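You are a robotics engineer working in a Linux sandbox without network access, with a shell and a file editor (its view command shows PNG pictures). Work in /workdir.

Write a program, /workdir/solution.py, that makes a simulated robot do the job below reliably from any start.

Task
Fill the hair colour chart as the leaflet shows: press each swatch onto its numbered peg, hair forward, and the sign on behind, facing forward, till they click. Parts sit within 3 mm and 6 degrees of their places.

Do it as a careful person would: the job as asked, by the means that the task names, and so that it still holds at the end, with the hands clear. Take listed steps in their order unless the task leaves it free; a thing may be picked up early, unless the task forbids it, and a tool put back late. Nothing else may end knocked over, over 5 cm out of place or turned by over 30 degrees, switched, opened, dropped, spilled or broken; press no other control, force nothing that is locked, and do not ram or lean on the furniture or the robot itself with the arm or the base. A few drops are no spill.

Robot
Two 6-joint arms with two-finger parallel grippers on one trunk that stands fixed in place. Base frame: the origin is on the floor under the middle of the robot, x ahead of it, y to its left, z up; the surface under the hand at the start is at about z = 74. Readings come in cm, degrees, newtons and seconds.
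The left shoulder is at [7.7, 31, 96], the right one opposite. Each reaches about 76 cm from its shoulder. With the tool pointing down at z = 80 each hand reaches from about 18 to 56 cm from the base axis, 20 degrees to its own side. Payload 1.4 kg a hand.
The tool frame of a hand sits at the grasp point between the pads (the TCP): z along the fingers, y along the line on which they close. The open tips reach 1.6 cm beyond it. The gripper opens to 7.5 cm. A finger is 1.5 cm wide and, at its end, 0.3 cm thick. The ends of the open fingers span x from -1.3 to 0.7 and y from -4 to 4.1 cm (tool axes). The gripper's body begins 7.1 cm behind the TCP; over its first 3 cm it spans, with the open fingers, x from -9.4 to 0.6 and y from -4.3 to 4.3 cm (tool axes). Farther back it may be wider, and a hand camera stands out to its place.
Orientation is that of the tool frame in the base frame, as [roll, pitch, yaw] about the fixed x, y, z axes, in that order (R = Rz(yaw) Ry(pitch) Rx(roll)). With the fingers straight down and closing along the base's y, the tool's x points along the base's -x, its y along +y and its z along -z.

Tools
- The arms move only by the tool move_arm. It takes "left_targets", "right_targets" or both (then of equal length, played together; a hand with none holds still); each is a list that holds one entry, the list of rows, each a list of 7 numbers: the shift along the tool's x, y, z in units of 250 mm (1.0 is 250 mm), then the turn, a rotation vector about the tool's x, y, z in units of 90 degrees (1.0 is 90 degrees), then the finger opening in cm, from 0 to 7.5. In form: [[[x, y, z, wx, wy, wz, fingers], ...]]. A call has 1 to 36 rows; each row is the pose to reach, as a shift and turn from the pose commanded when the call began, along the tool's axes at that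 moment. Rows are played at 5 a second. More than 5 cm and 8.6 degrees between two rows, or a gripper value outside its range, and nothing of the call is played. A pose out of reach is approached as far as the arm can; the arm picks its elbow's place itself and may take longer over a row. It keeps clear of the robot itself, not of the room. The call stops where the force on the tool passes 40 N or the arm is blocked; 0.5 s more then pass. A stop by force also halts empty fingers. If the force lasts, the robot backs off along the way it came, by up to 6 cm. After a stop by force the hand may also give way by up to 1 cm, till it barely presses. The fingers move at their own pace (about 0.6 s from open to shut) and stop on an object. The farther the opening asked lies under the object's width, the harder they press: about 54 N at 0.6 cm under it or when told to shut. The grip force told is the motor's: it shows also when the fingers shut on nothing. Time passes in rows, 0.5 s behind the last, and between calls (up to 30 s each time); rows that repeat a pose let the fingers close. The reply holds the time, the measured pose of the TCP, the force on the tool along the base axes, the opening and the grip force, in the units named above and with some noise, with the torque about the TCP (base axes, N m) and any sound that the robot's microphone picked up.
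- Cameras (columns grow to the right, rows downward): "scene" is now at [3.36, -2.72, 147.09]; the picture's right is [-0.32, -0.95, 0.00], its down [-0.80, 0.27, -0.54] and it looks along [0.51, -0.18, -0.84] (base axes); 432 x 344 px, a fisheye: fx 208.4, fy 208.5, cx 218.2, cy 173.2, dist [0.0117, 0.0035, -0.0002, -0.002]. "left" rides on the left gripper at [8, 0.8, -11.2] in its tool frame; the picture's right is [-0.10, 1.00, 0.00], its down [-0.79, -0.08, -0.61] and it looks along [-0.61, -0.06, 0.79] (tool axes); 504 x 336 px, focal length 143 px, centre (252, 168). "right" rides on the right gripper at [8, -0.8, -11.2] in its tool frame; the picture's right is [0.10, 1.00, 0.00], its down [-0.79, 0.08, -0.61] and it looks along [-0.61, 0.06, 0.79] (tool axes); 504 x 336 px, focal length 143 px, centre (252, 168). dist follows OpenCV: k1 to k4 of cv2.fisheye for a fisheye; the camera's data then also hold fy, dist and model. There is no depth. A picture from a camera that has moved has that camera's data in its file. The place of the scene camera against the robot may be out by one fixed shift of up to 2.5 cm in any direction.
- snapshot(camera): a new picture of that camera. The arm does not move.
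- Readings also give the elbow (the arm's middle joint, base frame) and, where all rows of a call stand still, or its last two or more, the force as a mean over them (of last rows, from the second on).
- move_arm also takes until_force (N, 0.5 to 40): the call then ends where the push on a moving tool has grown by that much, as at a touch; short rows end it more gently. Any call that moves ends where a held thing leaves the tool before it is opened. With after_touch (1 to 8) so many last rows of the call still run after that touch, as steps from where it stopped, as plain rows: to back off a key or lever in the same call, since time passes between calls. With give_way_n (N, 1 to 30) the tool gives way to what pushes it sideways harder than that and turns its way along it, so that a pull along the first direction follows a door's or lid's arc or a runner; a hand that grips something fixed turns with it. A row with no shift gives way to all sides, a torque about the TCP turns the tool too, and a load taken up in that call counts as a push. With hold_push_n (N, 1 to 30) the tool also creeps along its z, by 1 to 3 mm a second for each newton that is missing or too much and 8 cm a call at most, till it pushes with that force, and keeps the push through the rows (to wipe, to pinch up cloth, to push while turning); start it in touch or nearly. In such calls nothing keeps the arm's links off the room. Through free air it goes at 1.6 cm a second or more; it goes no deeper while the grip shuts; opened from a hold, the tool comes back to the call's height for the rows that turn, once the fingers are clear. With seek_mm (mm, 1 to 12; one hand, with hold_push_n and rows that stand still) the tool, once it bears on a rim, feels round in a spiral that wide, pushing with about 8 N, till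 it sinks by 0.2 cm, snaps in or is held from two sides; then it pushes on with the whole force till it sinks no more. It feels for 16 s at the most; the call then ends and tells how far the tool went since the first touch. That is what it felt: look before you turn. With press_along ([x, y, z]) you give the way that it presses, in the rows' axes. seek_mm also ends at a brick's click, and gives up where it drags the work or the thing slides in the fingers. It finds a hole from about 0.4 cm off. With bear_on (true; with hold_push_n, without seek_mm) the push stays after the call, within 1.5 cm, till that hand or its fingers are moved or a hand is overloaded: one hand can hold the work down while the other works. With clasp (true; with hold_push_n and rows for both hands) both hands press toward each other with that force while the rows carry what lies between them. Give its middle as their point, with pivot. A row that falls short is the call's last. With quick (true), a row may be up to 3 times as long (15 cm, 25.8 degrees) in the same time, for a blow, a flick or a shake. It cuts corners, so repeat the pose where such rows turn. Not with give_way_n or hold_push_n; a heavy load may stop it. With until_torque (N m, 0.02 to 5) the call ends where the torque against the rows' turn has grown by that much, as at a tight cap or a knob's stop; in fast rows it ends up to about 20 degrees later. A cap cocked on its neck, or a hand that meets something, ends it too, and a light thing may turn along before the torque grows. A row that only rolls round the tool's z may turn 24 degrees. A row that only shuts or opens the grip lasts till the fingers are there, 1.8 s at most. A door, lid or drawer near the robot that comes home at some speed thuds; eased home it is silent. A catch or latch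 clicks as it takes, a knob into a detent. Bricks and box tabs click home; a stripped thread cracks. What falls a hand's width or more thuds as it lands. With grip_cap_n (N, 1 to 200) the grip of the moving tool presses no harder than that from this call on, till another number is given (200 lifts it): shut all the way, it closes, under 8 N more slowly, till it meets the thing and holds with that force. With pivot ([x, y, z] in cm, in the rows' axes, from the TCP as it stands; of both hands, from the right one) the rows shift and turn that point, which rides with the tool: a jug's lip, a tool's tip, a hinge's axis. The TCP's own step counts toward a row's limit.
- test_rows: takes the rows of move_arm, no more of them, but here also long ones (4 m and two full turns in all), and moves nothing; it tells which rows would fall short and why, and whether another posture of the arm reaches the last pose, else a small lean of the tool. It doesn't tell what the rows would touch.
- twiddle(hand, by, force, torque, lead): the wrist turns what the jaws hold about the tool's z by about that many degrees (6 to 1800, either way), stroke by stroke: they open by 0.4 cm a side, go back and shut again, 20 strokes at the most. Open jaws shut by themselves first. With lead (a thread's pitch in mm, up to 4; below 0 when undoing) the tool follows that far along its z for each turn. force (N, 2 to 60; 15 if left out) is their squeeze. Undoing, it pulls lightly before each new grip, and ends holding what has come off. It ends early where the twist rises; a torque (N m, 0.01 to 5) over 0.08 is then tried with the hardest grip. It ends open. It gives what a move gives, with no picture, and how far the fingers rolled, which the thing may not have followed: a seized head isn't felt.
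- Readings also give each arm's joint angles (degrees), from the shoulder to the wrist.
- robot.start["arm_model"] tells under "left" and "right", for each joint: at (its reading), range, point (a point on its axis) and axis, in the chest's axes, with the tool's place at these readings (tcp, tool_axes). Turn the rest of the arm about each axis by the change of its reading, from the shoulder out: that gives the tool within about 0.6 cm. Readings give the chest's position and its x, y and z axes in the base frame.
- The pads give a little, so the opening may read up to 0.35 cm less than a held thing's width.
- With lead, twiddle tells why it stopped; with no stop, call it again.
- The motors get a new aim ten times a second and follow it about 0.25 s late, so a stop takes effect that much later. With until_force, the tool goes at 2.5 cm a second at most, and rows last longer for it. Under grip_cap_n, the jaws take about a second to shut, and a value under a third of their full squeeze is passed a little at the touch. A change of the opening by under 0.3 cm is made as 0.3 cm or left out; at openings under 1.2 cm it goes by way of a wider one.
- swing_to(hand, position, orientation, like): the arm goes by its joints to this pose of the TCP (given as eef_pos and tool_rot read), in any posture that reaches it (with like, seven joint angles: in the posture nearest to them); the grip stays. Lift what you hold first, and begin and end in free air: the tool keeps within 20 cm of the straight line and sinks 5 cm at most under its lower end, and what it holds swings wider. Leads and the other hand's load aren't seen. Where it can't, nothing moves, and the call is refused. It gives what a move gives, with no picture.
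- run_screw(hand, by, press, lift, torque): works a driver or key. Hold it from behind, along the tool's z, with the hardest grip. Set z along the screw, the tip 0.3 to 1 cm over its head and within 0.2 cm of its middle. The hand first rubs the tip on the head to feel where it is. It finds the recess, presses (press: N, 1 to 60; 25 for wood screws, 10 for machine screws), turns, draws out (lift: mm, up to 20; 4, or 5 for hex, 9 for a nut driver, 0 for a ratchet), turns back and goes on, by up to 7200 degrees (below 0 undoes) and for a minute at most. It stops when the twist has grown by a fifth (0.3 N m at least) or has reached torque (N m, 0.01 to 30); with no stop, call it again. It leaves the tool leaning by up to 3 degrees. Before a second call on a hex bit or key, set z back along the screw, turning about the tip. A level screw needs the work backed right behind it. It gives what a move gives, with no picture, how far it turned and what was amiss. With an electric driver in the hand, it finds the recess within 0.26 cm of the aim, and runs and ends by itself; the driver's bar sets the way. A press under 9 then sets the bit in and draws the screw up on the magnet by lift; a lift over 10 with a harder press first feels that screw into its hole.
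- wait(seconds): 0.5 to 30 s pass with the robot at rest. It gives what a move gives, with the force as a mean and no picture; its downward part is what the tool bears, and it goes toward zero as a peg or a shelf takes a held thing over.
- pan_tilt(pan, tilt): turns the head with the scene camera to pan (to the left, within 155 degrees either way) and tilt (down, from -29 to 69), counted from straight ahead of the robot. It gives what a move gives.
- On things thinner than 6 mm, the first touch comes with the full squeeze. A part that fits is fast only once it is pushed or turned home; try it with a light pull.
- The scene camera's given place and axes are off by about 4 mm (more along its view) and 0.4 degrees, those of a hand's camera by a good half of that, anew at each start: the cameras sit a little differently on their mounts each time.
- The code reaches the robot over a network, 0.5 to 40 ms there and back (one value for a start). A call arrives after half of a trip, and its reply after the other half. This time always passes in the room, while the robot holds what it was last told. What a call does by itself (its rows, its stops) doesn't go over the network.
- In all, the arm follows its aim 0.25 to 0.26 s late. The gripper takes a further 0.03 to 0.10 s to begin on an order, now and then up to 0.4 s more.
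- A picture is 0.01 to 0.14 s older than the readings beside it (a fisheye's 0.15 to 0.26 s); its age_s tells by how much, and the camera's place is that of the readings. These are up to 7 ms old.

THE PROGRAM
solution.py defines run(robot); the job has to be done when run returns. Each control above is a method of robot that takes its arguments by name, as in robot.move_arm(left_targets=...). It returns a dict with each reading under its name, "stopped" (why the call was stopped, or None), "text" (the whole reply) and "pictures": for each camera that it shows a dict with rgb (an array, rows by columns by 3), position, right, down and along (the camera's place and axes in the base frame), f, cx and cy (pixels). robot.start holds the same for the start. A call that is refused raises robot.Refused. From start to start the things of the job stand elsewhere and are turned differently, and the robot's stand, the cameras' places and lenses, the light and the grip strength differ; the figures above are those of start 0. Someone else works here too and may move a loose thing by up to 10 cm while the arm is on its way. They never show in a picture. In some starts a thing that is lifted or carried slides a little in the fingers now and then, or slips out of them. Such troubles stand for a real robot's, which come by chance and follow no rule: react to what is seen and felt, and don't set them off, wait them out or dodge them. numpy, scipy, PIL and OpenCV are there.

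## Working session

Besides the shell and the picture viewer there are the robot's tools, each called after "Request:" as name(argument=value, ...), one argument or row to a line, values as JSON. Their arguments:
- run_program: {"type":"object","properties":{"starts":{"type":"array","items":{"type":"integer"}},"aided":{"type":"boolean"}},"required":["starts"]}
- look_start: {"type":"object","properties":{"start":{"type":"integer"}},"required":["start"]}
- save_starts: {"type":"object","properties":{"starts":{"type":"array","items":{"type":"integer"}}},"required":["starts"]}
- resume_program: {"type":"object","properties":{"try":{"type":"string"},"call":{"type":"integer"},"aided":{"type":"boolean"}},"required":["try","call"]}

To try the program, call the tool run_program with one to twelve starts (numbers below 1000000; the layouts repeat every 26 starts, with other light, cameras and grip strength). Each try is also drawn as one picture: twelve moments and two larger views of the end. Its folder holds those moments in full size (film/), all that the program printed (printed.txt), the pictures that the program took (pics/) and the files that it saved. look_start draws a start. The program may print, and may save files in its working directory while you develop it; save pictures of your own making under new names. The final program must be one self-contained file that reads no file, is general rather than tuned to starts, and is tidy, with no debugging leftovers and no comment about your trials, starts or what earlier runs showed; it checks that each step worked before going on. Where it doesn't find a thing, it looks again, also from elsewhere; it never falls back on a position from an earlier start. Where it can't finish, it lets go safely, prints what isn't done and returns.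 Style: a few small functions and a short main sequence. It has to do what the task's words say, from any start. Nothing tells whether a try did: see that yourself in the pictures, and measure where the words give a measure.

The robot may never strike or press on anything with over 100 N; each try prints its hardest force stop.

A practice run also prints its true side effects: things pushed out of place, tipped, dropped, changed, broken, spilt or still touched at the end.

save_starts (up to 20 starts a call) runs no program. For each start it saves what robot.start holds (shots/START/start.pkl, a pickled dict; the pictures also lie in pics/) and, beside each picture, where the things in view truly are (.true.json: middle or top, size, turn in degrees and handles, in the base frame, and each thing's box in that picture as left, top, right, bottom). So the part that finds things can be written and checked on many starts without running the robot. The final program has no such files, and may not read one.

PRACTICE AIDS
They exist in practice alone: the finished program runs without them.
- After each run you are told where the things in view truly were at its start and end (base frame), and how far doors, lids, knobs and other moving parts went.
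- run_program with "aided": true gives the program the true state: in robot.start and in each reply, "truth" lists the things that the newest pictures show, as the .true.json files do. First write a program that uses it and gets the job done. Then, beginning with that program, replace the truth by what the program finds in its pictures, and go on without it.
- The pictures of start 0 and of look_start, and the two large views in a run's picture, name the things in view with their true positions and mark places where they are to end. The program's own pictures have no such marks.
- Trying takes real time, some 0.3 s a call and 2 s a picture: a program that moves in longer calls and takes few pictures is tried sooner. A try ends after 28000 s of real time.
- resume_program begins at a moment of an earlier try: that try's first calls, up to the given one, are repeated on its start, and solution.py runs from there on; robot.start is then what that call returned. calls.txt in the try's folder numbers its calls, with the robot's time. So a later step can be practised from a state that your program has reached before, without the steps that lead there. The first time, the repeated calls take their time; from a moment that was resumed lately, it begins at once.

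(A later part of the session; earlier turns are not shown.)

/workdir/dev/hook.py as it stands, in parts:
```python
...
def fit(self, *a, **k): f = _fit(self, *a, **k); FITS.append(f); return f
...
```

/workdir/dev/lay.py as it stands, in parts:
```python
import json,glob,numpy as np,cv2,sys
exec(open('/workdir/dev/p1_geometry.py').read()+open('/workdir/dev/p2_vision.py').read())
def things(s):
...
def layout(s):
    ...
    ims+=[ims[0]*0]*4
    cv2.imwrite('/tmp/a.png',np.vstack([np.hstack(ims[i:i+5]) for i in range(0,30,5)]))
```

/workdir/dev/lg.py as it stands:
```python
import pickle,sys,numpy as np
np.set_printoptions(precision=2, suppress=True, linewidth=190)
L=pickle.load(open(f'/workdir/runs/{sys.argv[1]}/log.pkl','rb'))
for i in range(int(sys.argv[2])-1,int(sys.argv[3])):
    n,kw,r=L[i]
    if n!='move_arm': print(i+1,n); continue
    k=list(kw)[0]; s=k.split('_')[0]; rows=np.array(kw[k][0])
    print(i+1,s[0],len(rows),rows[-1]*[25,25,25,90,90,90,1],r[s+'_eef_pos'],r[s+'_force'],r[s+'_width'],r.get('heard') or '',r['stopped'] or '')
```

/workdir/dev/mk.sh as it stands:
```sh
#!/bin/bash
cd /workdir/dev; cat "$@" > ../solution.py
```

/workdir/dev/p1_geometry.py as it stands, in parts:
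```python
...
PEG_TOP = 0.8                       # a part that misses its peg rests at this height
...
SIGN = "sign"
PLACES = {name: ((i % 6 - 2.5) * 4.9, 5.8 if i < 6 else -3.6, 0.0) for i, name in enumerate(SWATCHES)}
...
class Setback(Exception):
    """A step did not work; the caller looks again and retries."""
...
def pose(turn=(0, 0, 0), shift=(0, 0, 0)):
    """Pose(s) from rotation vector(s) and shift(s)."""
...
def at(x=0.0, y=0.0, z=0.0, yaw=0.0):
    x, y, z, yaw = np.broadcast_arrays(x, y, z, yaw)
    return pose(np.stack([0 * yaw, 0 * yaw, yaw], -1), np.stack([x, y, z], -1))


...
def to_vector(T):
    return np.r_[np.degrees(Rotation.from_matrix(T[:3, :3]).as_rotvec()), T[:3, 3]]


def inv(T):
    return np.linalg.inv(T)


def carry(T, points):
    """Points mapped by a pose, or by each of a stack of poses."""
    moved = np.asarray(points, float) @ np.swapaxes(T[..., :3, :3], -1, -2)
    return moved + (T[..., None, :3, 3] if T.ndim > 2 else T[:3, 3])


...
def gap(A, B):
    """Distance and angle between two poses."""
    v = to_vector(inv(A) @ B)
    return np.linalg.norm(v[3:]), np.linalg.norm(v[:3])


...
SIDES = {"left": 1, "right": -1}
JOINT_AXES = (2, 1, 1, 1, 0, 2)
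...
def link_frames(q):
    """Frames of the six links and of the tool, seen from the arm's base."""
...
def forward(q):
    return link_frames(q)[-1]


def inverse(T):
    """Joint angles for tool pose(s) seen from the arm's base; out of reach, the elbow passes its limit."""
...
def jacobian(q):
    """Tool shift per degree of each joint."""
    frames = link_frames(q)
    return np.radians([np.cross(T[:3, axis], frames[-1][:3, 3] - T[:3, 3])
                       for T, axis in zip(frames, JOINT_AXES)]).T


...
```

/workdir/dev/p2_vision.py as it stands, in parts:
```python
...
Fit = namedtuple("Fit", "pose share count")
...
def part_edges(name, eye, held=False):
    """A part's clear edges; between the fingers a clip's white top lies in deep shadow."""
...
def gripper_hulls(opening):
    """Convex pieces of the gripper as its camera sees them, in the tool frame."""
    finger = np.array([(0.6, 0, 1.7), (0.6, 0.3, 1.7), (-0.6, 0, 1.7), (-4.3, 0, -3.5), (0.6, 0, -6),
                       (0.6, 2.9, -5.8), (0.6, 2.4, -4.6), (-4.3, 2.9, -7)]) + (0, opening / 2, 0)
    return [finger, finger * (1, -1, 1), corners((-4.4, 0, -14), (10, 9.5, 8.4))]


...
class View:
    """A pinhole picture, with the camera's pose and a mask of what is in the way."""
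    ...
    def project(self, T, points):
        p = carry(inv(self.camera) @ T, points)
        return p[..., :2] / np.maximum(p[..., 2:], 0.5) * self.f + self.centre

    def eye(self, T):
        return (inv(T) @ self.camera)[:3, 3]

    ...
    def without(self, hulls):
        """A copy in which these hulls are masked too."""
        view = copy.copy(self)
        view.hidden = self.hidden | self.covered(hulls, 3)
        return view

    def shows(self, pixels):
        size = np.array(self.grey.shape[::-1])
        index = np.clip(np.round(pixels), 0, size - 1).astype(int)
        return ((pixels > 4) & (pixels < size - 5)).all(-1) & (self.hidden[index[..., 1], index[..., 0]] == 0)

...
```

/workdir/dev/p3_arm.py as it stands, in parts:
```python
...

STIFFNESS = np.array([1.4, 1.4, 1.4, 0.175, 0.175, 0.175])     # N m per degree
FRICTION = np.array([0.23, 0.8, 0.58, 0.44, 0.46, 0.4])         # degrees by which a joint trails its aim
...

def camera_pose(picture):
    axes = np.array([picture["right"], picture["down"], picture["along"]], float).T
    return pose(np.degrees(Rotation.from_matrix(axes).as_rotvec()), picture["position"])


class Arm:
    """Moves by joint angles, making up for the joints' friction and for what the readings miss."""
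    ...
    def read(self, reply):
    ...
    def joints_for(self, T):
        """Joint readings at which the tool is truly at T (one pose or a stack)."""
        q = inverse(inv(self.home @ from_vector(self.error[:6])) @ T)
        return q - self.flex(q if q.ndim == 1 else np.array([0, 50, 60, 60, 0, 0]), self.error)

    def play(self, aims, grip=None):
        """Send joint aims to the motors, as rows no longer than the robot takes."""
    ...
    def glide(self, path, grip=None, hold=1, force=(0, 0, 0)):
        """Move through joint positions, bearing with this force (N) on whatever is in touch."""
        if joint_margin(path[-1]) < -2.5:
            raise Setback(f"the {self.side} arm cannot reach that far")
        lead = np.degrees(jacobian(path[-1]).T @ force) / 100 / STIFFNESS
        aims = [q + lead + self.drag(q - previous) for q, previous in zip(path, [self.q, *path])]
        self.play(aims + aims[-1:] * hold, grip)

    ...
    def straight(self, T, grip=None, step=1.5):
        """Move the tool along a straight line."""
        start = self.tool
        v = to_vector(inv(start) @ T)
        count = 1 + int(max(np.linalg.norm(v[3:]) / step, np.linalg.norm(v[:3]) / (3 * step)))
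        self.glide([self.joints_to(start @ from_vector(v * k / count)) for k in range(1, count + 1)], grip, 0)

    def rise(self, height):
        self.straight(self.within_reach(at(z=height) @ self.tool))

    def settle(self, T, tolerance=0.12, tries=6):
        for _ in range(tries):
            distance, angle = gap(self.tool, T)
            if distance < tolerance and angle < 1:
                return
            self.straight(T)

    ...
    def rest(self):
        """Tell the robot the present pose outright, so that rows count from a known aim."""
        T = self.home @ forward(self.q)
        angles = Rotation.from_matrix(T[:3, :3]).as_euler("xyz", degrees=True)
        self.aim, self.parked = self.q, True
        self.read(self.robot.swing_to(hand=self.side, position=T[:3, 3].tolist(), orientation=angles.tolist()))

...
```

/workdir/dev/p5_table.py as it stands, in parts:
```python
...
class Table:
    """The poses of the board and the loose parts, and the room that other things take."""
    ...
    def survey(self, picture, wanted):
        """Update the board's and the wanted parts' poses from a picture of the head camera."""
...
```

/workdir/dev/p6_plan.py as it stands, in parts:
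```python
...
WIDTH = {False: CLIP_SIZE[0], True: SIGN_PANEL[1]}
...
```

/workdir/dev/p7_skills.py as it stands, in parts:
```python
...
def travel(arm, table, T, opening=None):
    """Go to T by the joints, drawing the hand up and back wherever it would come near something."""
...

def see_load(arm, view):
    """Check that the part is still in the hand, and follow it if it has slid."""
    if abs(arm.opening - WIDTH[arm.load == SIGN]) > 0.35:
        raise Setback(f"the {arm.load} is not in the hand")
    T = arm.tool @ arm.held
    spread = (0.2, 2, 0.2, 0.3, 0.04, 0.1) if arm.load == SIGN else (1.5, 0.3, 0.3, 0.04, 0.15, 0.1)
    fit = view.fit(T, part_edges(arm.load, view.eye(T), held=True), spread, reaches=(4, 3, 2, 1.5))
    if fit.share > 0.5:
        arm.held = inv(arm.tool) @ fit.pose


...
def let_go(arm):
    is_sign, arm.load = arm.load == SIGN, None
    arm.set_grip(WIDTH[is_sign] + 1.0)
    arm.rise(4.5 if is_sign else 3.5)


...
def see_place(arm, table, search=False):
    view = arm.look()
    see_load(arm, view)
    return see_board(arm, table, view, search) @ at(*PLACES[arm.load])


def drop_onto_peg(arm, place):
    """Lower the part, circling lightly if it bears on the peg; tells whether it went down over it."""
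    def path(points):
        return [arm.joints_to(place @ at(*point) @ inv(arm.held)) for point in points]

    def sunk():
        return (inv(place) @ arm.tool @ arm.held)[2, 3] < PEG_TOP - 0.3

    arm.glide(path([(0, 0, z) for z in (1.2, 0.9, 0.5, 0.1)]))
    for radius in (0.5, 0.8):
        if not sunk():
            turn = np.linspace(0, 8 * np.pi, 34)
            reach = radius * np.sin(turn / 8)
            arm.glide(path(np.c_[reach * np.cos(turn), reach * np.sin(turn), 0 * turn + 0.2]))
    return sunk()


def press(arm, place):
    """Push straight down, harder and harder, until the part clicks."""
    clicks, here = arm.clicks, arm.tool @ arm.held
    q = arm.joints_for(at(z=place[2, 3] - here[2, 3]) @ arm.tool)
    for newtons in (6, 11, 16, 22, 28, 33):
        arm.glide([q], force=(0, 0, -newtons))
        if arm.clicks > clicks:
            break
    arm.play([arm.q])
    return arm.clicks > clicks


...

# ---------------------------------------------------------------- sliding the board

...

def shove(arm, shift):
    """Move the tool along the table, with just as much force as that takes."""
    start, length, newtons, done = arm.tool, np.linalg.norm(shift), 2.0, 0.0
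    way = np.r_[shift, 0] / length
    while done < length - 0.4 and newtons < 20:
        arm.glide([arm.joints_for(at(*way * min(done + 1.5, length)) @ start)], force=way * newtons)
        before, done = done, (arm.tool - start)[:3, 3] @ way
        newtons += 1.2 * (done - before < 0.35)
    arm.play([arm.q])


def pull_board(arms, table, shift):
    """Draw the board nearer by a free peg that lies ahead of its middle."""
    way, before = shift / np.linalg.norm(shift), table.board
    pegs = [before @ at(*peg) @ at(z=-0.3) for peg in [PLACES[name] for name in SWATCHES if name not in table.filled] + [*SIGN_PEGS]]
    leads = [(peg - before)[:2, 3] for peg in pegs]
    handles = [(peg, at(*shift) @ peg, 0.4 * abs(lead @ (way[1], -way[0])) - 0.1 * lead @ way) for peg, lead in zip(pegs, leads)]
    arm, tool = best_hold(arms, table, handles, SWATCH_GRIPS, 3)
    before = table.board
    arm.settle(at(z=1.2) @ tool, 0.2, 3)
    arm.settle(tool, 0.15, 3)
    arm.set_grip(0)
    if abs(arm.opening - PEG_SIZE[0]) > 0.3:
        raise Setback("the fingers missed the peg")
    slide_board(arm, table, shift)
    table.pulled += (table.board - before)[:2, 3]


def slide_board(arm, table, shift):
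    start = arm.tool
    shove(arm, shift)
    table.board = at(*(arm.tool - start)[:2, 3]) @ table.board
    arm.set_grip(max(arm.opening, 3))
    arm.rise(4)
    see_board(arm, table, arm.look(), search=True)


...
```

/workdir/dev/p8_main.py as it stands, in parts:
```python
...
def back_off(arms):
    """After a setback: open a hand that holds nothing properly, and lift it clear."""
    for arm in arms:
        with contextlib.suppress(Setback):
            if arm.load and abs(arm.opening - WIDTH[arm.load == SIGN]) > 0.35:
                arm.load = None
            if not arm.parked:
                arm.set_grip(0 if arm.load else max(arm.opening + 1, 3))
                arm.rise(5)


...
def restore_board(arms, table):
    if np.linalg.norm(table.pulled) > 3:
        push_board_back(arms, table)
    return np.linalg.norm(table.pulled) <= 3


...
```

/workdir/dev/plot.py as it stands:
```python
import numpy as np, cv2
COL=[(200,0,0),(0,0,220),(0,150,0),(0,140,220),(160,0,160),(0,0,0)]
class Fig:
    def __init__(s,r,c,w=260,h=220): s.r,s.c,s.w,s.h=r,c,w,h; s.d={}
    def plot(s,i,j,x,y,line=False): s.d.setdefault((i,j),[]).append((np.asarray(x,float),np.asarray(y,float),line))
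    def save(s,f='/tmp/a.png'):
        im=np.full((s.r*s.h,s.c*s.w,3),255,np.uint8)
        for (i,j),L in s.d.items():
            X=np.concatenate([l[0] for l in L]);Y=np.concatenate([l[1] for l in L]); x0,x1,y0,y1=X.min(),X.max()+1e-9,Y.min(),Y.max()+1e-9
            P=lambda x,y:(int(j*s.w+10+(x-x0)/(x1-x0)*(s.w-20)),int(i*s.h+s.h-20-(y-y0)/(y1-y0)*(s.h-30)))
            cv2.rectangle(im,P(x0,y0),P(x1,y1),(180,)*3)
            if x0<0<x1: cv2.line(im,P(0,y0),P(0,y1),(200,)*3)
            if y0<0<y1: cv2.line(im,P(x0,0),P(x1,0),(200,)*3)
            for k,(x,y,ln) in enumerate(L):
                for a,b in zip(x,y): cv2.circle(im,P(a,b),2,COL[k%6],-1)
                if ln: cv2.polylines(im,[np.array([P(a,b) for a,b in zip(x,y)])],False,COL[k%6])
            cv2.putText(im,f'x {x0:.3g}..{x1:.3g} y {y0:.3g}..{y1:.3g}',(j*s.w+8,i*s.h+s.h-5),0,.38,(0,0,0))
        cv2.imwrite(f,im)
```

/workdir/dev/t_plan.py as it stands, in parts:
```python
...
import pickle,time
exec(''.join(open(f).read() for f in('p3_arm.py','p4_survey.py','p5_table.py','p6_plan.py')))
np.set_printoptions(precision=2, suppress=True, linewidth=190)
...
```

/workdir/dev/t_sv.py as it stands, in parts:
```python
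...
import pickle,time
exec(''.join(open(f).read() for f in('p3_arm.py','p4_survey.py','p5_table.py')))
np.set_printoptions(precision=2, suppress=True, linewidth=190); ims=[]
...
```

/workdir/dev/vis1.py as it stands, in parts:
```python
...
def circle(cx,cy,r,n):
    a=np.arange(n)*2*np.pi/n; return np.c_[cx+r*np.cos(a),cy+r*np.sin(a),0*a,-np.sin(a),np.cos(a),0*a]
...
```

```bash
cd /workdir; python3 dev/lg.py 011_start2 88 103; python3 dev/lg.py 011_start2 152 158; python3 dev/lg.py 011_start13 101 106; sed -n 25,40p runs/011_start2/trace.txt | cut -c1-170;  sed -n 17,30p runs/011_start13/trace.txt | cut -c1-170
```

```text
88 l 4 [ 0.33  0.09  0.44 -0.43  0.76  0.15  0.  ] [46.77, 0.2, 77.84] [1.0, 0.0, 1.6] 1.38  
89 l 3 [ 2.79 -0.23 -0.67  0.2   2.1   0.51  0.  ] [46.28, -0.04, 77.97] [7.7, -1.7, -1.5] 1.38  
90 l 2 [ 0.82  0.05 -0.12  0.13  1.23  0.02  0.  ] [46.22, -0.06, 77.99] [8.0, -1.8, -1.3] 1.38  
91 l 2 [ 1.07  0.26  0.41 -0.79  2.18  0.29  0.  ] [46.18, -0.12, 77.94] [9.0, -1.7, 0.0] 1.38  
92 l 2 [ 0.74  0.04 -0.33 -0.19  1.38  0.27  0.  ] [46.13, -0.14, 77.96] [10.1, -2.6, -0.1] 1.38  
93 l 2 [ 1.23  0.41  0.97 -1.26  2.76  0.23  0.  ] [46.04, -0.16, 77.85] [7.2, 1.7, -0.6] 1.38  
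94 l 2 [ 0.62 -0.1  -0.87  0.25  0.79  0.25  0.  ] [46.03, -0.19, 77.96] [12.5, -1.5, -0.7] 1.38  
95 l 2 [ 0.77  0.13  1.03 -0.95  2.34  0.18  0.  ] [45.95, -0.21, 77.84] [7.0, 3.4, -0.1] 1.38  
96 l 2 [ 1.    0.18 -0.9  -0.09  1.2   0.22  0.  ] [45.64, -0.26, 77.9] [14.1, -2.1, -0.8] 1.38  
97 l 2 [ 1.12  0.17  0.09 -0.54  1.76  0.16  0.  ] [44.91, -0.3, 77.88] [11.6, -1.4, 0.3] 1.38  
98 l 2 [ 0.69  0.11  0.11 -0.17 -0.12 -0.    0.  ] [44.39, -0.27, 77.88] [13.3, -1.5, -0.7] 1.38  
99 l 2 [ 0.49  0.07  0.08 -0.1  -0.08 -0.    0.  ] [43.77, -0.26, 77.85] [12.9, -0.5, 1.0] 1.38  
100 l 2 [ 0.66 -0.02  0.06  0.22  0.18 -0.    0.  ] [43.18, -0.23, 77.86] [13.1, -1.5, -0.3] 1.38  
101 l 2 [ 0.58  0.06  0.08 -0.01 -0.01  0.2   0.  ] [42.5, -0.25, 77.84] [11.8, -0.9, 0.5] 1.38  
102 l 2 [ 0.1   0.06  0.02 -0.01 -0.    0.6   0.  ] [42.25, -0.21, 77.8] [11.4, -0.9, -1.0] 1.38  
103 l 2 [ 0.6   0.09  0.89 -0.98  2.21  0.09  0.  ] [42.53, 0.0, 77.79] [-0.3, 0.5, 2.9] 1.38  stopped in row 2 (left hand): the arm was blocked; the commanded pose is now the measured one
152 snapshot
153 l 5 [ 1.51  0.23  1.75 -0.29  0.13  0.15  0.  ] [51.17, 10.71, 78.86] [0.0, -0.4, 3.2] 2.52  
154 l 3 [ 3.28  1.45  0.99 -2.15  5.68  1.12  0.  ] [51.15, 10.9, 78.66] [1.5, 0.3, 6.2] 2.52  
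155 l 2 [ 1.45  0.31 -0.   -1.15  2.67  1.08  0.  ] [51.0, 10.69, 78.58] [0.8, -0.8, 8.8] 2.52  
156 l 2 [ 2.77  1.45  0.73 -2.03  4.92  1.14  0.  ] [50.88, 10.91, 78.39] [3.8, -2.5, 11.3] 2.52  
157 l 2 [ 2.65  0.61  0.85 -1.7   4.9   1.01  0.  ] [50.73, 10.68, 78.18] [1.6, 0.4, 16.1] 2.52  
158 l 3 [ 3.81  1.67  1.2  -2.67  6.73  1.53  0.  ] [51.2, 10.78, 78.76] [-0.5, 0.9, 6.4] 2.52  stopped in row 3 (left hand): the arm was blocked; the commanded pose is now the measured one
101 snapshot
102 l 6 [ 1.68  0.04  1.32 -0.37 -4.43  0.72  0.  ] [49.15, 9.47, 78.65] [-1.3, 0.3, 4.1] 2.53  
103 l 3 [ 3.67  1.61  0.62 -2.15  6.33  1.3   0.  ] [49.11, 9.67, 78.2] [1.3, -1.4, 7.9] 2.53  
104 l 2 [ 2.46  0.53  0.4  -1.55  4.29  1.24  0.  ] [48.95, 9.45, 77.84] [-1.1, 0.5, 12.5] 2.53  
105 l 2 [ 1.91  1.13 -0.21 -1.41  4.21  1.11  0.  ] [48.89, 9.63, 77.77] [2.9, -1.2, 10.4] 2.53  
106 l 3 [ 3.5   0.91  0.66 -1.73  5.9   1.82  0.  ] [49.24, 9.54, 78.19] [-1.0, 0.5, 5.8] 2.53  stopped in row 3 (left hand): the arm was blocked; the commanded pose is now the measured one
168  load share 1.00/17 [-1.06  0.02 -0.01 -0.    0.01 -0.01] 2.52
168  place share 0.98/285 [-1.23 -0.23  0.22  0.01 -0.05  3.5 ] true[-0.   -0.05  3.5   1.  ] tilt 1
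171  load share 1.00/17 [-0.26  0.01 -0.01 -0.    0.   -0.  ] 2.52
171  place share 0.96/278 [-0.59 -0.08 -0.23 -0.12 -0.02  1.53] true[-0.2  -0.05  1.5   1.  ] tilt 2
172  DROP True calls 1 [-0.03 -0.22 -0.06  0.   -0.02  0.15]
177    HEARD None stopped in row 3 (left hand): the arm was blocked; the commanded pose is now the measured one
177   SETBACK in press the left arm was stopped: stopped in row 3 (left hand): the arm was blocked; the commanded pose is now the measured one share 0.96/278
184 survey [46.8   0.32] -88 missing ['black'] off ['platinum']
184 SEAT black
187  load share 0.88/15 [-1.46  0.05 -0.02 -0.    0.01 -0.02] 2.52
187  place share 0.98/273 [-1.16 -0.45  0.11  0.06  0.13  3.81] true[ 0.05  0.05  3.8  -0.  ] tilt 1
190  load share 0.94/16 [-0.01  0.04 -0.02  0.    0.    0.  ] 2.52
190  place share 0.95/276 [-0.59  0.25 -0.17 -0.14 -0.21  1.6 ] true[-0.17 -0.35  1.6  -0.  ] tilt 2
191  DROP True calls 1 [ 0.05 -0.04  0.14 -0.03  0.04  0.16]
196    HEARD None stopped in row 3 (left hand): the arm was blocked; the commanded pose is now the measured one
196   SETBACK in press the left arm was stopped: stopped in row 3 (left hand): the arm was blocked; the commanded pose is now the measured one share 0.95/276
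113 survey [42.94 -1.81] -91 missing ['black'] off []
113 SEAT black
116  load share 0.93/14 [-2.46  0.05 -0.02 -0.    0.01 -0.02] 2.53
116  place share 0.91/284 [-2.84 -0.1  -0.06 -0.05 -0.46  3.39] true[ 0.   -0.49  3.4   0.  ] tilt 1
120  load share 1.00/15 [ 1.67  0.01 -0.    0.    0.04  0.09] 2.53
120  place share 0.91/270 [ 1.49 -0.12 -0.26  0.02 -0.06  1.63] true[ 0.1  -0.19  1.4   0.  ] tilt 4
121  DROP True calls 1 [ 0.63 -0.2  -0.17  0.04  0.1   0.25]
125    HEARD None stopped in row 3 (left hand): the arm was blocked; the commanded pose is now the measured one
125   SETBACK in press the left arm was stopped: stopped in row 3 (left hand): the arm was blocked; the commanded pose is now the measured one share 0.91/270
132 survey [42.93 -1.81] -91 missing ['black'] off []
132 SEAT black
135  load share 0.80/12 [-3.77 -0.    0.    0.   -0.02 -0.08] 2.53
135  place share 0.93/287 [-4.27 -0.12 -0.16 -0.02 -0.39  3.3 ] true[ 0.   -0.49  3.4   0.  ] tilt 1
140  load share 0.93/14 [-0.19 -0.02  0.   -0.    0.01  0.02] 2.53
```

View /workdir/runs/011_start2/film.png

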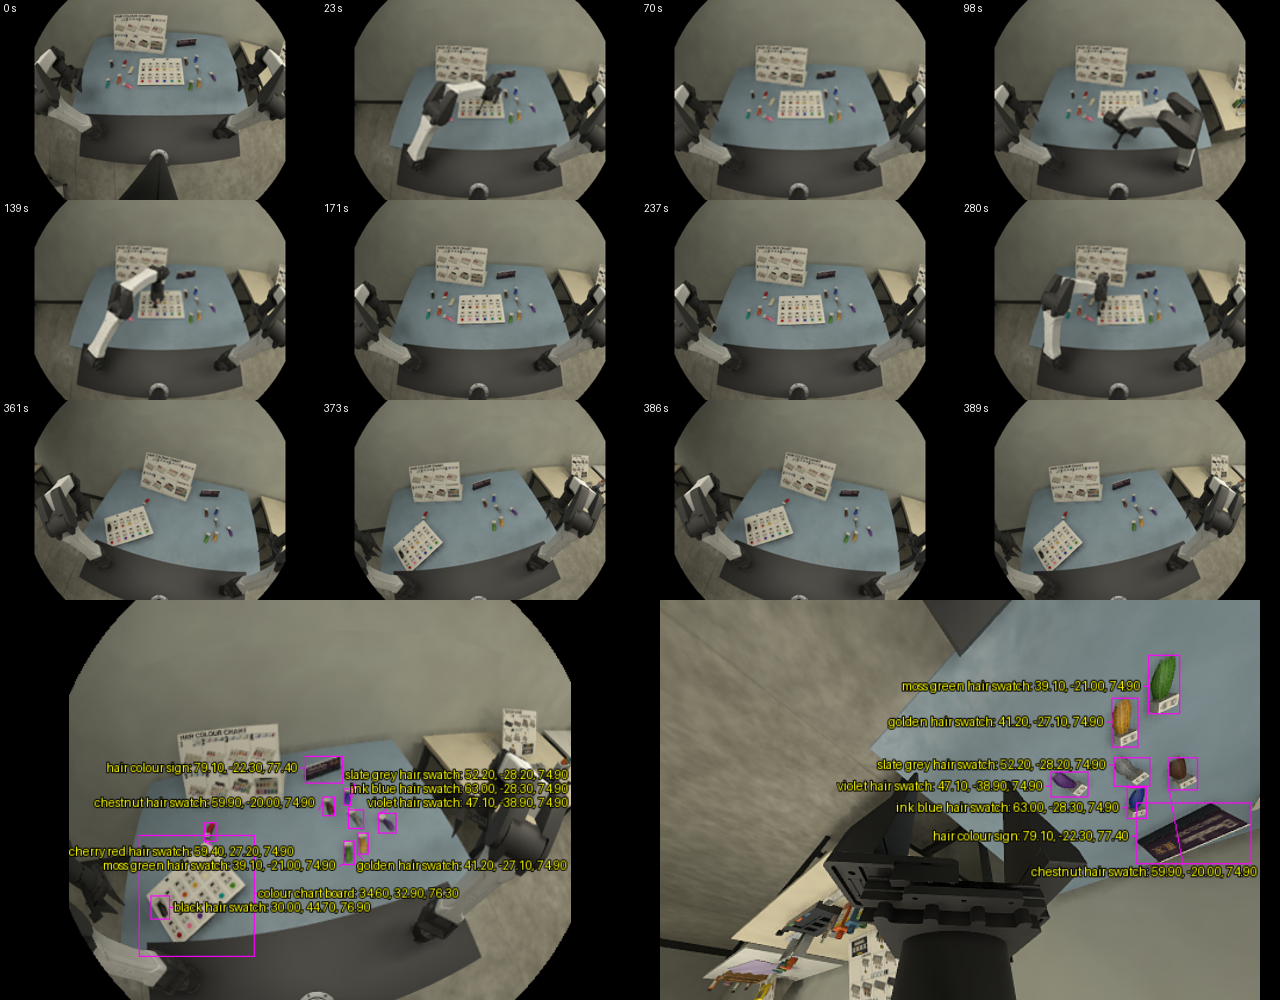

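```bash
cd /workdir; grep -n HEARD runs/011_start2/trace.txt runs/011_start13/trace.txt | cut -c1-120 | grep -v "None stopped in row 3"; python3 - <<'E'
import pickle,numpy as np
L=pickle.load(open('runs/009_start2/log.pkl','rb'))
for i,(n,kw,r) in enumerate(L):
    if r.get('heard'): print(i+1,r['heard'],r['right_force'],r['right_torque'],r['text'][:600])
L=pickle.load(open('runs/011_start2/log.pkl','rb'))
for i in range(152,158): print(L[i][2]['left_torque'],L[i][2]['left_tool_rot'],L[i][2]['left_joint angles'])
print(L[157][2]['text'][:900])
E
python3 dev/lg.py 009_start2 152 160; grep -n "DROP\|place" runs/011_start2/trace.txt | tail -8 | cut -c1-150
```

```text
runs/011_start2/trace.txt:6:103    HEARD None stopped in row 2 (left hand): the arm was blocked; the commanded pose is n
runs/011_start2/trace.txt:57:236    HEARD snap stopped in row 3 (left hand): the arm was blocked; the commanded pose is 
runs/011_start2/trace.txt:59:239    HEARD None stopped in row 23 (left hand): the held thing left the tool; the commande
159 snap [-6.8, -2.1, 22.6] [-0.37, -0.1, -0.08] t: 113.5
left_eef_pos: [25.92, 46.48, 95.69]
left_tool_rot: [179.9, -0.3, -179.9]
left_force: [-0.3, 0.5, -0.9]
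left_torque: [0.0, 0.03, -0.01]
left_width: 7.5
left_grasp_force: 0.0
left_joint angles: [-34.0, 5.1, 0.0, 104.6, 70.5, 90.3, -33.9]
left_elbow: [9.61, 32.4, 122.29]
right_eef_pos: [46.99, -13.29, 77.08]
right_tool_rot: [177.5, 7.9, 178.1]
right_force: [-6.8, -2.1, 22.6]
right_torque: [-0.37, -0.1, -0.08]
right_width: 2.52
right_grasp_force: 58.9
right_joint angles: [20.3, 50.4, 0.0, 80.2, 41.2, 90.7, 22.0]
right_elbow: [26.89, -22.19, 112.8]
right joints allow a turn about the tool'
[0.04, 0.29, 0.0] [-176.8, 31.7, -175.0] [25.1, 41.9, 0.0, 95.4, 13.2, 102.4, 25.9]
[0.1, 0.37, 0.04] [-176.7, 31.4, -174.8] [24.9, 42.1, 0.0, 95.5, 13.1, 102.2, 25.9]
[0.0, 0.27, 0.02] [-176.8, 31.2, -175.1] [25.1, 42.2, 0.0, 95.4, 13.3, 102.2, 26.0]
[-0.01, 0.44, 0.07] [-177.0, 30.7, -175.1] [24.9, 42.3, 0.0, 95.5, 13.5, 102.0, 25.9]
[-0.04, 0.17, 0.01] [-177.0, 30.4, -175.4] [25.2, 42.6, 0.0, 95.3, 13.7, 101.9, 26.0]
[0.06, 0.04, -0.02] [-176.4, 31.8, -174.7] [24.9, 41.9, 0.0, 95.8, 12.5, 102.2, 26.0]
t: 226.5
left_eef_pos: [51.2, 10.78, 78.76]
left_tool_rot: [-176.4, 31.8, -174.7]
left_force: [-0.5, 0.9, 6.4]
left_torque: [0.06, 0.04, -0.02]
left_width: 2.52
left_grasp_force: 58.6
left_joint angles: [24.9, 41.9, 0.0, 95.8, 12.5, 102.2, 26.0]
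left_elbow: [23.8, 21.69, 115.7]
right_eef_pos: [23.81, -48.99, 95.21]
right_tool_rot: [178.2, -2.7, 132.1]
right_force: [-1.2, -0.1, 0.0]
right_torque: [0.02, -0.01, 0.01]
right_width: 7.5
right_grasp_force: 0.1
right_joint angles: [-48.0, 9.9, 0.0, 100.7, 72.1, 88.3, -0.1]
right_elbow: [10.4, -34.91, 122.0]
left joints allow a turn about the tool's z of: [150.0, -90.0]
chest position: [-0.01, 0.01, 96.01]
chest axes: [[1.0, 0.0001, 0.0002], [-0.0001, 1.0, 0.0], [-0.0002, 0.0, 1.0]]
head pan, tilt: [-0.1, 55.0]
stops so far: 2
stopped in row 3 (left hand): the arm was blocked; the commanded pose is now the measured one
152 r 1 [-0.5   0.41 -1.07 -1.05 -0.82  0.27  0.  ] [47.01, -13.26, 77.45] [-2.0, -1.4, 2.7] 2.52  
153 snapshot
154 r 1 [0.2  0.02 0.83 0.25 0.05 0.04 0.  ] [47.01, -13.26, 77.44] [2.4, 1.5, 3.3] 2.52  
155 r 1 [ 0.14 -0.03  0.99  0.    0.   -0.    0.  ] [47.01, -13.28, 77.39] [0.6, 0.6, 7.0] 2.52  
156 r 1 [ 0.14 -0.03  0.99  0.    0.   -0.    0.  ] [47.02, -13.29, 77.32] [-0.3, -0.5, 10.3] 2.52  
157 r 1 [ 0.14 -0.03  0.99  0.    0.   -0.    0.  ] [47.01, -13.27, 77.27] [-2.8, -0.8, 14.5] 2.52  
158 r 1 [ 0.14 -0.03  0.99  0.    0.   -0.    0.  ] [47.01, -13.29, 77.22] [-6.9, -1.9, 18.5] 2.52  
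159 r 1 [ 0.14 -0.03  0.99  0.    0.   -0.    0.  ] [46.99, -13.29, 77.08] [-6.8, -2.1, 22.6] 2.52 snap 
160 r 1 [ 0.14 -0.03  0.99  0.    0.   -0.    0.  ] [46.99, -13.26, 77.03] [-10.9, -4.0, 26.1] 2.52  
37:190  place share 0.95/276 [-0.59  0.25 -0.17 -0.14 -0.21  1.6 ] true[-0.17 -0.35  1.6  -0.  ] tilt 2
38:191  DROP True calls 1 [ 0.05 -0.04  0.14 -0.03  0.04  0.16]
44:206  place share 0.97/277 [-0.78 -0.13 -0.03  0.14 -0.05  3.5 ] true[ 0.14 -0.16  3.5  -0.  ] tilt 1
46:209  place share 0.96/279 [-0.83  0.3   0.16 -0.06 -0.09  1.38] true[-0.11 -0.25  1.4   1.  ] tilt 1
47:210  DROP True calls 1 [ 0.06 -0.06  0.15  0.02  0.04  0.05]
53:225  place share 0.95/274 [ 5.   -0.27  0.14 -0.06 -0.07  3.91] true[-0.11 -0.25  3.8   1.  ] tilt 1
55:230  place share 0.96/277 [-4.57 -0.01 -0.11  0.05  0.    1.54] true[ 0.04 -0.05  1.8  -0.  ] tilt 4
56:231  DROP True calls 1 [ 0.13 -0.4   0.08 -0.04  0.07 -0.03]
```

```bash
cd /workdir/dev
cat > stiff.py <<'E'
import pickle
from lay import *
from plot import Fig
np.set_printoptions(precision=1, suppress=True, linewidth=190)
def qof(r,side):
    a=np.array(r[side+'_joint angles']); sign=SIDES[side]
    return np.array([-sign*a[0],a[1],a[3],a[4],-sign*(a[5]-90),-sign*a[6]])
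D=[]
for run in sys.argv[1:]:
    log=pickle.load(open(f'../runs/{run}/log.pkl','rb')); st=pickle.load(open(f'../shots/{run.split("start")[1]}/start.pkl','rb'))
    C={s:forward(qof(st,s)) for s in SIDES}; prev=None; shown=0
    for i,(name,kw,r) in enumerate(log):
        if name=='swing_to': C[kw['hand']]=inv(at(6,30*SIDES[kw['hand']],96))@pose(np.degrees(Rotation.from_euler('xyz',kw['orientation'],degrees=True).as_rotvec()),kw['position'])
        if name!='move_arm': continue
        k=list(kw)[0]; s=k.split('_')[0]; row=np.array(kw[k][0][-1]); C[s]=C[s]@pose(row[3:6]*90,row[:3]*25); q=qof(r,s); d=inverse(C[s])-q
        fr=link_frames(q); F=np.array(r[s+'_force']); M=np.array(r[s+'_torque'])
        tau=np.array([(np.cross((fr[-1][:3,3]-T[:3,3])/100,F)+M)@T[:3,a] for T,a in zip(fr,JOINT_AXES)])
        line=f"{i+1} {d} {np.array(gap(C[s],forward(q)))} {F} {r['stopped'] and r['stopped'][:18]}"
        if r['stopped']:
            C[s]=forward(q)
            if shown<4: print(prev); print(line); shown+=1
        else: D.append(np.r_[d,tau,F,M])
        prev=line
D=np.array(D); f=Fig(2,3,400,300)
for j in range(6): m=np.abs(D[:,j])>1.5; f.plot(j//3,j%3,D[:,j],-D[:,6+j]); print(j,m.sum()>2 and np.polyfit(D[m,j],-D[m,6+j],1).round(3).tolist())
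f.save()
E
python3 stiff.py 011_start2 011_start13
```

```text
102 [-2.6  0.4  2.2 13.9  6.7  0.9] [ 8.4 18.1] [11.4 -0.9 -1. ] None
103 [-3.   1.9  2.  14.7  8.1  1. ] [ 9.4 20.7] [-0.3  0.5  2.9] stopped in row 2 (
157 [0.2 6.  4.2 9.4 0.9 0.3] [11.4 19.7] [ 1.6  0.4 16.1] None
158 [ 0.2  8.7  6.1 13.5  1.7  0.8] [16.2 28.5] [-0.5  0.9  6.4] stopped in row 3 (
176 [ 0.   6.   3.9 10.3  0.9  0.8] [11.5 20.3] [ 4.5 -1.  14.2] None
177 [ 0.2  8.5  5.3 14.   1.7  0.9] [15.8 28.1] [-0.4  0.8  6.6] stopped in row 3 (
195 [ 0.1  6.   3.8 11.2  1.1  0.4] [11.8 21.1] [ 3.6 -0.3 14.8] None
196 [ 0.3  8.4  5.4 14.8  2.2  0.8] [16.1 28.9] [-1.2 -0.2  6.5] stopped in row 3 (
105 [0.2 4.1 2.7 9.4 1.  0.2] [ 9.  16.2] [ 2.9 -1.2 10.4] None
106 [-0.1  6.4  4.1 13.1  2.   0.1] [13.2 23.7] [-1.   0.5  5.8] stopped in row 3 (
124 [0.1 4.1 3.5 9.6 1.3 0.3] [ 9.8 17.4] [ 5.  -1.7 13. ] None
125 [ 0.3  6.5  3.8 14.7  2.4  0.7] [13.7 25.3] [-0.5  1.   5.1] stopped in row 3 (
145 [ 0.1  4.   2.9 10.5  1.4  0.8] [ 9.7 17.7] [ 2.9 -1.7 10.7] None
146 [ 0.1  6.4  4.2 15.5  2.5  0.6] [14.4 26.4] [-0.8  0.6  6.9] stopped in row 3 (
166 [ 0.2  3.9  3.9 11.5  1.5  0.7] [10.9 19.6] [ 3.4 -2.6 11.8] None
167 [-0.3  6.2  3.9 17.1  3.   0.7] [14.7 27.6] [-2.3  0.4  7.2] stopped in row 3 (
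0 [1.106, -0.577]
1 [0.945, 1.034]
2 [1.074, 0.481]
3 [0.17, 0.161]
4 [0.254, -0.388]
5 False
```

```bash
cd /workdir/dev; cat > ex6.py <<'E'
def run(robot):
    A=Arm(robot,'right'); np.set_printoptions(precision=1, suppress=True, linewidth=190)
    for (x,y),tilt,roll,ratio in(((58,-52),38,0,0),((58,-52),38,0,.3),((58,-52),38,0,.6),((30,-50),30,0,-.3),((30,-50),0,0,-.5),((30,-50),0,0,.7)):
        out=np.array([x-6,y+30,0.]); out/=np.linalg.norm(out); T=at(x,y,75.6,np.degrees(np.arctan2(out[1],out[0])))@pose((0,-tilt,0))@pose((0,180,0))
        A.glide([A.joints_for(at(z=8)@T)],0); A.rest(); A.straight(at(z=-.7)@T); A.play([A.q]); q=A.q; prev=None
        for F in np.arange(8,38,1.):
            aim=q+np.degrees(jacobian(q).T@(F*(out*ratio-(0,0,1))))/100/STIFFNESS; q0=A.q
            try: A.play([aim]*2)
            except Setback as e: print(' STOP',F,aim-q0,np.array(gap(forward(aim),forward(q0))),str(e)[25:90]); break
            prev=(F,aim-A.q,np.array(gap(forward(aim),forward(A.q))),A.reply['right_force'],(forward(A.q)-forward(q))[:3,3])
        print(tilt,ratio,*prev)
        A.aim=A.aim; A.play([A.q]); A.rise(8)
E
./mk.sh p[123]_*.py ex6.py
```

```text
(no output)
```

Request:
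run_program(
  starts=[2],
  aided=true,
)

```text
start 2: the program ran to its end; ended at 181 s after 181 calls; force stops 0; side effects: none; picture: runs/012_start2/film.png
truly, at the start (base frame, cm): colour chart board middle [50.9, -0.9, 75.1], turned -90.0 degrees; rose pink hair swatch middle [39.4, 21.1, 74.9], turned -21.0 degrees; copper hair swatch middle [44.8, 28.4, 74.9], turned -92.0 degrees; teal hair swatch middle [41.6, 36.6, 74.9], turned -91.0 degrees; platinum hair swatch middle [52.6, 20.5, 74.9], turned 82.0 degrees; cherry red hair swatch middle [58.9, 26.4, 74.9], turned 92.0 degrees; black hair swatch middle [59.3, 37.2, 74.9], turned -68.0 degrees; moss green hair swatch middle [39.1, -21.0, 74.9], turned -101.0 degrees; golden hair swatch middle [41.2, -27.1, 74.9], turned -99.0 degrees; violet hair swatch middle [47.1, -38.9, 74.9], turned -64.0 degrees; chestnut hair swatch middle [59.9, -20.0, 74.9], turned -83.0 degrees; ink blue hair swatch middle [63.0, -28.3, 74.9], turned -107.0 degrees; slate grey hair swatch middle [52.2, -28.2, 74.9], turned -70.0 degrees; hair colour sign middle [79.1, -22.3, 77.4], turned -76.0 degrees
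truly, at the end (base frame, cm): colour chart board middle [50.9, -0.9, 75.1], turned -90.0 degrees; rose pink hair swatch middle [39.4, 21.1, 74.9], turned -21.0 degrees; copper hair swatch middle [44.8, 28.4, 74.9], turned -92.0 degrees; teal hair swatch middle [41.6, 36.6, 74.9], turned -91.0 degrees; platinum hair swatch middle [52.6, 20.5, 74.9], turned 82.0 degrees; cherry red hair swatch middle [58.9, 26.4, 74.9], turned 92.0 degrees; black hair swatch middle [59.3, 37.2, 74.9], turned -68.0 degrees; moss green hair swatch middle [39.1, -21.0, 74.9], turned -101.0 degrees; golden hair swatch middle [41.2, -27.1, 74.9], turned -99.0 degrees; violet hair swatch middle [47.1, -38.9, 74.9], turned -64.0 degrees; chestnut hair swatch middle [59.9, -20.0, 74.9], turned -83.0 degrees; ink blue hair swatch middle [63.0, -28.3, 74.9], turned -107.0 degrees; slate grey hair swatch middle [52.2, -28.2, 74.9], turned -70.0 degrees; hair colour sign middle [79.1, -22.3, 77.4], turned -76.0 degrees
 STOP 17.0 [ 0.2  6.4  3.6  9.7 -0.2 -0. ] [12.4 19.7] : stopped in row 2 (right hand): the arm was blocked (hand on som
38 0 16.0 [ 0.2  6.   3.3  9.1 -0.2 -0. ] [11.7 18.4] [-1.7, 0.7, 15.7] [-0.9  0.2 -0.8]
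 STOP 33.0 [ 0.1 10.4  4.7  8.5 -0.3 -0. ] [16.6 23.6] : stopped in row 1 (right hand): the arm was blocked (hand on som
38 0.3 32.0 [ 0.1 10.   4.6  8.2 -0.3 -0. ] [16.  22.8] [-8.1, 3.6, 28.9] [-1.   0.2 -1.5]
38 0.6 37.0 [ 0.1 10.   2.7 -2.3 -0.3  0.1] [11.4 10.5] [-15.4, 6.7, 32.6] [-0.7  0.  -1.4]
30 -0.3 37.0 [-0.   9.4  8.8 32.1  0.2 -0. ] [24.4 50.3] [1.4, -0.5, 0.9] [-0.  0.  0.]
0 -0.5 37.0 [-0.2  9.8  8.5 16.4 -0.5 -0.4] [15.9 34.7] [12.8, -9.6, 32.3] [-1.   0.8 -0.5]
 STOP 26.0 [ -0.1   2.7  -2.7 -30.   -0.    0.1] [13.6 30. ] : stopped in row 1 (right hand): the arm was blocked (hand on som
0 0.7 25.0 [ -0.1   2.6  -2.6 -28.8  -0.    0.1] [13.1 28.8] [-10.5, 8.0, 23.7] [ 0.5 -0.3 -0.2]
```

```bash
cd /workdir/dev
python3 - <<'E'
s=open('p3_arm.py').read()
s=s.replace('np.array([1.4, 1.4, 1.4, 0.175, 0.175, 0.175])     #','np.array([1.2, 1.2, 1.2, 0.17, 0.17, 0.17])        #')
s=s.replace('''        lead = np.degrees(jacobian(path[-1]).T @ force) / 100 / STIFFNESS
''','''        lead = yielding(path[-1]) @ force
''')
s=s.replace('''def camera_pose(''','''def yielding(q):
    """Degrees by which each joint's aim must lead it, per newton that the tool is to exert."""
    return np.degrees(jacobian(q).T) / 100 / STIFFNESS[:, None]


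def camera_pose(''')
open('p3_arm.py','w').write(s)
s=open('p7_skills.py').read()
a=s.index('def press('); b=s.index('# ---------------------------------------------------------------- sliding')
s=s[:a]+'''def pressing_force(q, newtons):
    """A downward force, slanted just enough that the soft wrist can deliver it."""
    give, down = jacobian(q) @ yielding(q), np.array([0, 0, -newtons])
    forces = down + np.outer(np.linspace(0, 1, 21), [*np.linalg.lstsq(give[:, :2], -give @ down, rcond=None)[0], 0])
    return forces[np.argmin(np.maximum(np.linalg.norm(forces @ give.T, axis=1), 4.5 + 0.2 * newtons))]


def press(arm, place, clicks):
    """Push harder and harder until the part clicks; without a click, try it with a light pull."""
    q = arm.joints_for(at(z=-height_over(arm, place)) @ arm.tool)
    with contextlib.suppress(Setback):
        for newtons in (6, 12, 17, 22, 26, 29, 32):
            if arm.clicks == clicks:
                arm.glide([q], force=pressing_force(q, newtons))
    arm.play([arm.q])
    if arm.clicks == clicks:
        arm.rise(1.5)
    return arm.clicks > clicks or (height_over(arm, place) < 0.3 and holds(arm))


def seat(arm, table):
    name, clicks = arm.load, arm.clicks
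    travel(arm, table, at(z=3.5) @ table.place(name) @ inv(arm.held))
    place = see_place(arm, table, search=True)
    for nudge in ((0, 0), (0, 0), (0, 0.2), (0, -0.2), (0.2, 0), (-0.2, 0), (0, 0.35), (0, -0.35)):
        arm.settle(place @ at(*nudge, 1.6) @ inv(arm.held), 0.2, 3)
        place = see_place(arm, table)
        if not drop_onto_peg(arm, place @ at(*nudge)):
            arm.rise(1)
        elif press(arm, place, clicks):
            table.filled.append(name)
            table.parts.pop(name, None)
            return let_go(arm)
    raise Setback(f"the {name} did not go onto its peg")


'''+s[b:]
s=s.replace('''    def sunk():
        return (inv(place) @ arm.tool @ arm.held)[2, 3] < PEG_TOP - 0.3

''','').replace('if not sunk():','if height_over(arm, place) > PEG_TOP - 0.3:').replace('    return sunk()','    return height_over(arm, place) <= PEG_TOP - 0.3')
s=s.replace('''def drop_onto_peg(''','''def height_over(arm, place):
    return (inv(place) @ arm.tool @ arm.held)[2, 3]


def drop_onto_peg(''')
s=s.replace('''def see_load(arm, view):''','''def holds(arm):
    return abs(arm.opening - WIDTH[arm.load == SIGN]) < 0.35


def see_load(arm, view):''').replace('''    if abs(arm.opening - WIDTH[arm.load == SIGN]) > 0.35:
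        raise''','''    if not holds(arm):
        raise''')
s=s.replace('(0.2, 2, 0.2, 0.3, 0.04, 0.1) if arm.load == SIGN else (1.5, 0.3, 0.3, 0.04, 0.15, 0.1)','(0.2, 1, 0.2, 0.3, 0.04, 0.1) if arm.load == SIGN else (0.3, 0.2, 0.2, 0.04, 0.1, 0.05)')
s=s.replace('''        arm.glide([arm.joints_for(at(*way * min(done + 1.5, length)) @ start)], force=way * newtons)
        before, done = done, (arm.tool - start)[:3, 3] @ way
        newtons += 1.2 * (done - before < 0.35)
    arm.play([arm.q])''','''        arm.glide([arm.joints_for(at(*way * min(done + 1.5, length)) @ start)], force=(way + (0, 0, lift)) * newtons)
        before, done = done, (arm.tool - start)[:3, 3] @ way
        newtons += 1.0 * (done - before < 0.5)''').replace('def shove(arm, shift):','def shove(arm, shift, lift):').replace('np.linalg.norm(shift), 2.0, 0.0','np.linalg.norm(shift), 4.0, 0.0')
s=s.replace('''def slide_board(arm, table, shift):
    start = arm.tool
    shove(arm, shift)
''','''def slide_board(arm, table, shift, lift):
    start = arm.tool
    with contextlib.suppress(Setback):
        shove(arm, shift, lift)
    arm.play([arm.q])
''').replace('''    slide_board(arm, table, shift)
    table.pulled += (table.board - before)[:2, 3]


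def slide''','''    slide_board(arm, table, shift, 0.4)
    table.pulled += (table.board - before)[:2, 3]


def slide''').replace('slide_board(arm, table, shift)','slide_board(arm, table, shift, 0)')
open('p7_skills.py','w').write(s)
s=open('p8_main.py').read()
s=s.replace('arm.load and abs(arm.opening - WIDTH[arm.load == SIGN]) > 0.35','not holds(arm)').replace('pulled) > 3:','pulled) > 3.8:').replace('pulled) <= 3','pulled) <= 3.8')
open('p8_main.py','w').write(s)
E
cat > vw.py <<'E'
"""dev: load views of a run"""
from lay import *
import pickle,os
exec(''.join(open('/workdir/dev/'+f).read() for f in('p3_arm.py','p4_survey.py','p5_table.py','p6_plan.py','p7_skills.py')))
from PIL import Image
np.set_printoptions(precision=2, suppress=True, linewidth=190)
def views(run):
    V=pickle.load(open(f'/workdir/runs/{run}/views.pkl','rb'))
    for d in V: d['run']=run
    return V
def pic(run,n,side):
    b=f"/workdir/runs/{run}/pics/{n:03d}_{side}"; p=json.load(open(b+'.json')); p['rgb']=np.array(Image.open(b+'.png').convert('RGB')); return p
def load(d,masked=True):
    v=View(pic(d['run'],d['n'],d['side']),d['camera'])
    return v.without([carry(d['tool'],h) for h in gripper_hulls(d['opening'])]) if masked else v
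def tthing(d,name): return [t for t in d['truth'] if name in t['name']][0]
def tpose(d,name):
    t=tthing(d,name); return at(*t['centre'],t['yaw'])@(at(0,0,.3) if name=='board' else at(0,0,-3.4) if name=='sign' else at(0,2.82,-.9))
def crop(v,T,edges,half=40,k=4,text='',centre=(0,0,.9),gain=1.):
    c=np.round(v.project(T,[centre])[0]).astype(int); im=cv2.getRectSubPix(np.clip(v.rgb*gain,0,255).astype(np.uint8),(2*half+1,)*2,tuple(map(float,c))); im=cv2.resize(im,None,fx=k,fy=k,interpolation=cv2.INTER_CUBIC)
    for T2,E,col in edges:
        px=v.project(T2,E[:,:3])
        for p,s in zip(px,v.shows(px)): cv2.circle(im,tuple(map(int,(p-c+half+.5)*k)),1,col if s else (0,0,255),-1)
    im=np.ascontiguousarray(im[::-1,::-1,::-1]); cv2.putText(im,text,(2,12),0,.4,(0,255,255)); return im
def sheet(ims,cols):
    ims=ims+[ims[0]*0]*(-len(ims)%cols); cv2.imwrite('/tmp/a.png',np.vstack([np.hstack(ims[i:i+cols]) for i in range(0,len(ims),cols)]))
E
cat > t1.py <<'E'
from vw import *
ims=[]
for run,ns in(('011_start13',(83,86,98,101)),('011_start2',(136,139,148,152))):
    for d in views(run):
        if d['n'] in ns:
            v=load(d); T=d['tool']@d['held'] if d['load'] else d['parts']['black']; E=part_edges('black',v.eye(T),bool(d['load']))
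            f=v.fit(T,E,(.3,.3,10,.6,.6,.1),reaches=(5,3,2,1.5)) if not d['load'] else Fit(T,0,0)
            ims.append(crop(v,T,[(f.pose,E,(255,0,0))],45,4,str(d['n']),gain=1.3))
sheet(ims,4)
tb=Table(); tb.survey(pic('011_start2',7,'scene'),list(PLACES)); L=layout(2)
for n in PLACES: print(n,to_vector(inv(L[n])@L['board']@inv(tb.board)@tb.parts[n])[2:5],end='; ')
E
python3 t1.py
```

```text
Traceback (most recent call last):
  File "/workdir/dev/t1.py", line 6, in <module>
    v=load(d); T=d['tool']@d['held'] if d['load'] else d['parts']['black']; E=part_edges('black',v.eye(T),bool(d['load']))
  File "/workdir/dev/vw.py", line 14, in load
    v=View(pic(d['run'],d['n'],d['side']),d['camera'])
           ~~~^^^^^^^^^^^^^^^^^^^^^^^^^^^
  File "/workdir/dev/vw.py", line 12, in pic
    b=f"/workdir/runs/{run}/pics/{n:03d}_{side}"; p=json.load(open(b+'.json')); p['rgb']=np.array(Image.open(b+'.png').convert('RGB')); return p
                                                              ~~~~^^^^^^^^^^^
FileNotFoundError: [Errno 2] No such file or directory: '/workdir/runs/011_start13/pics/083_left.json'
```

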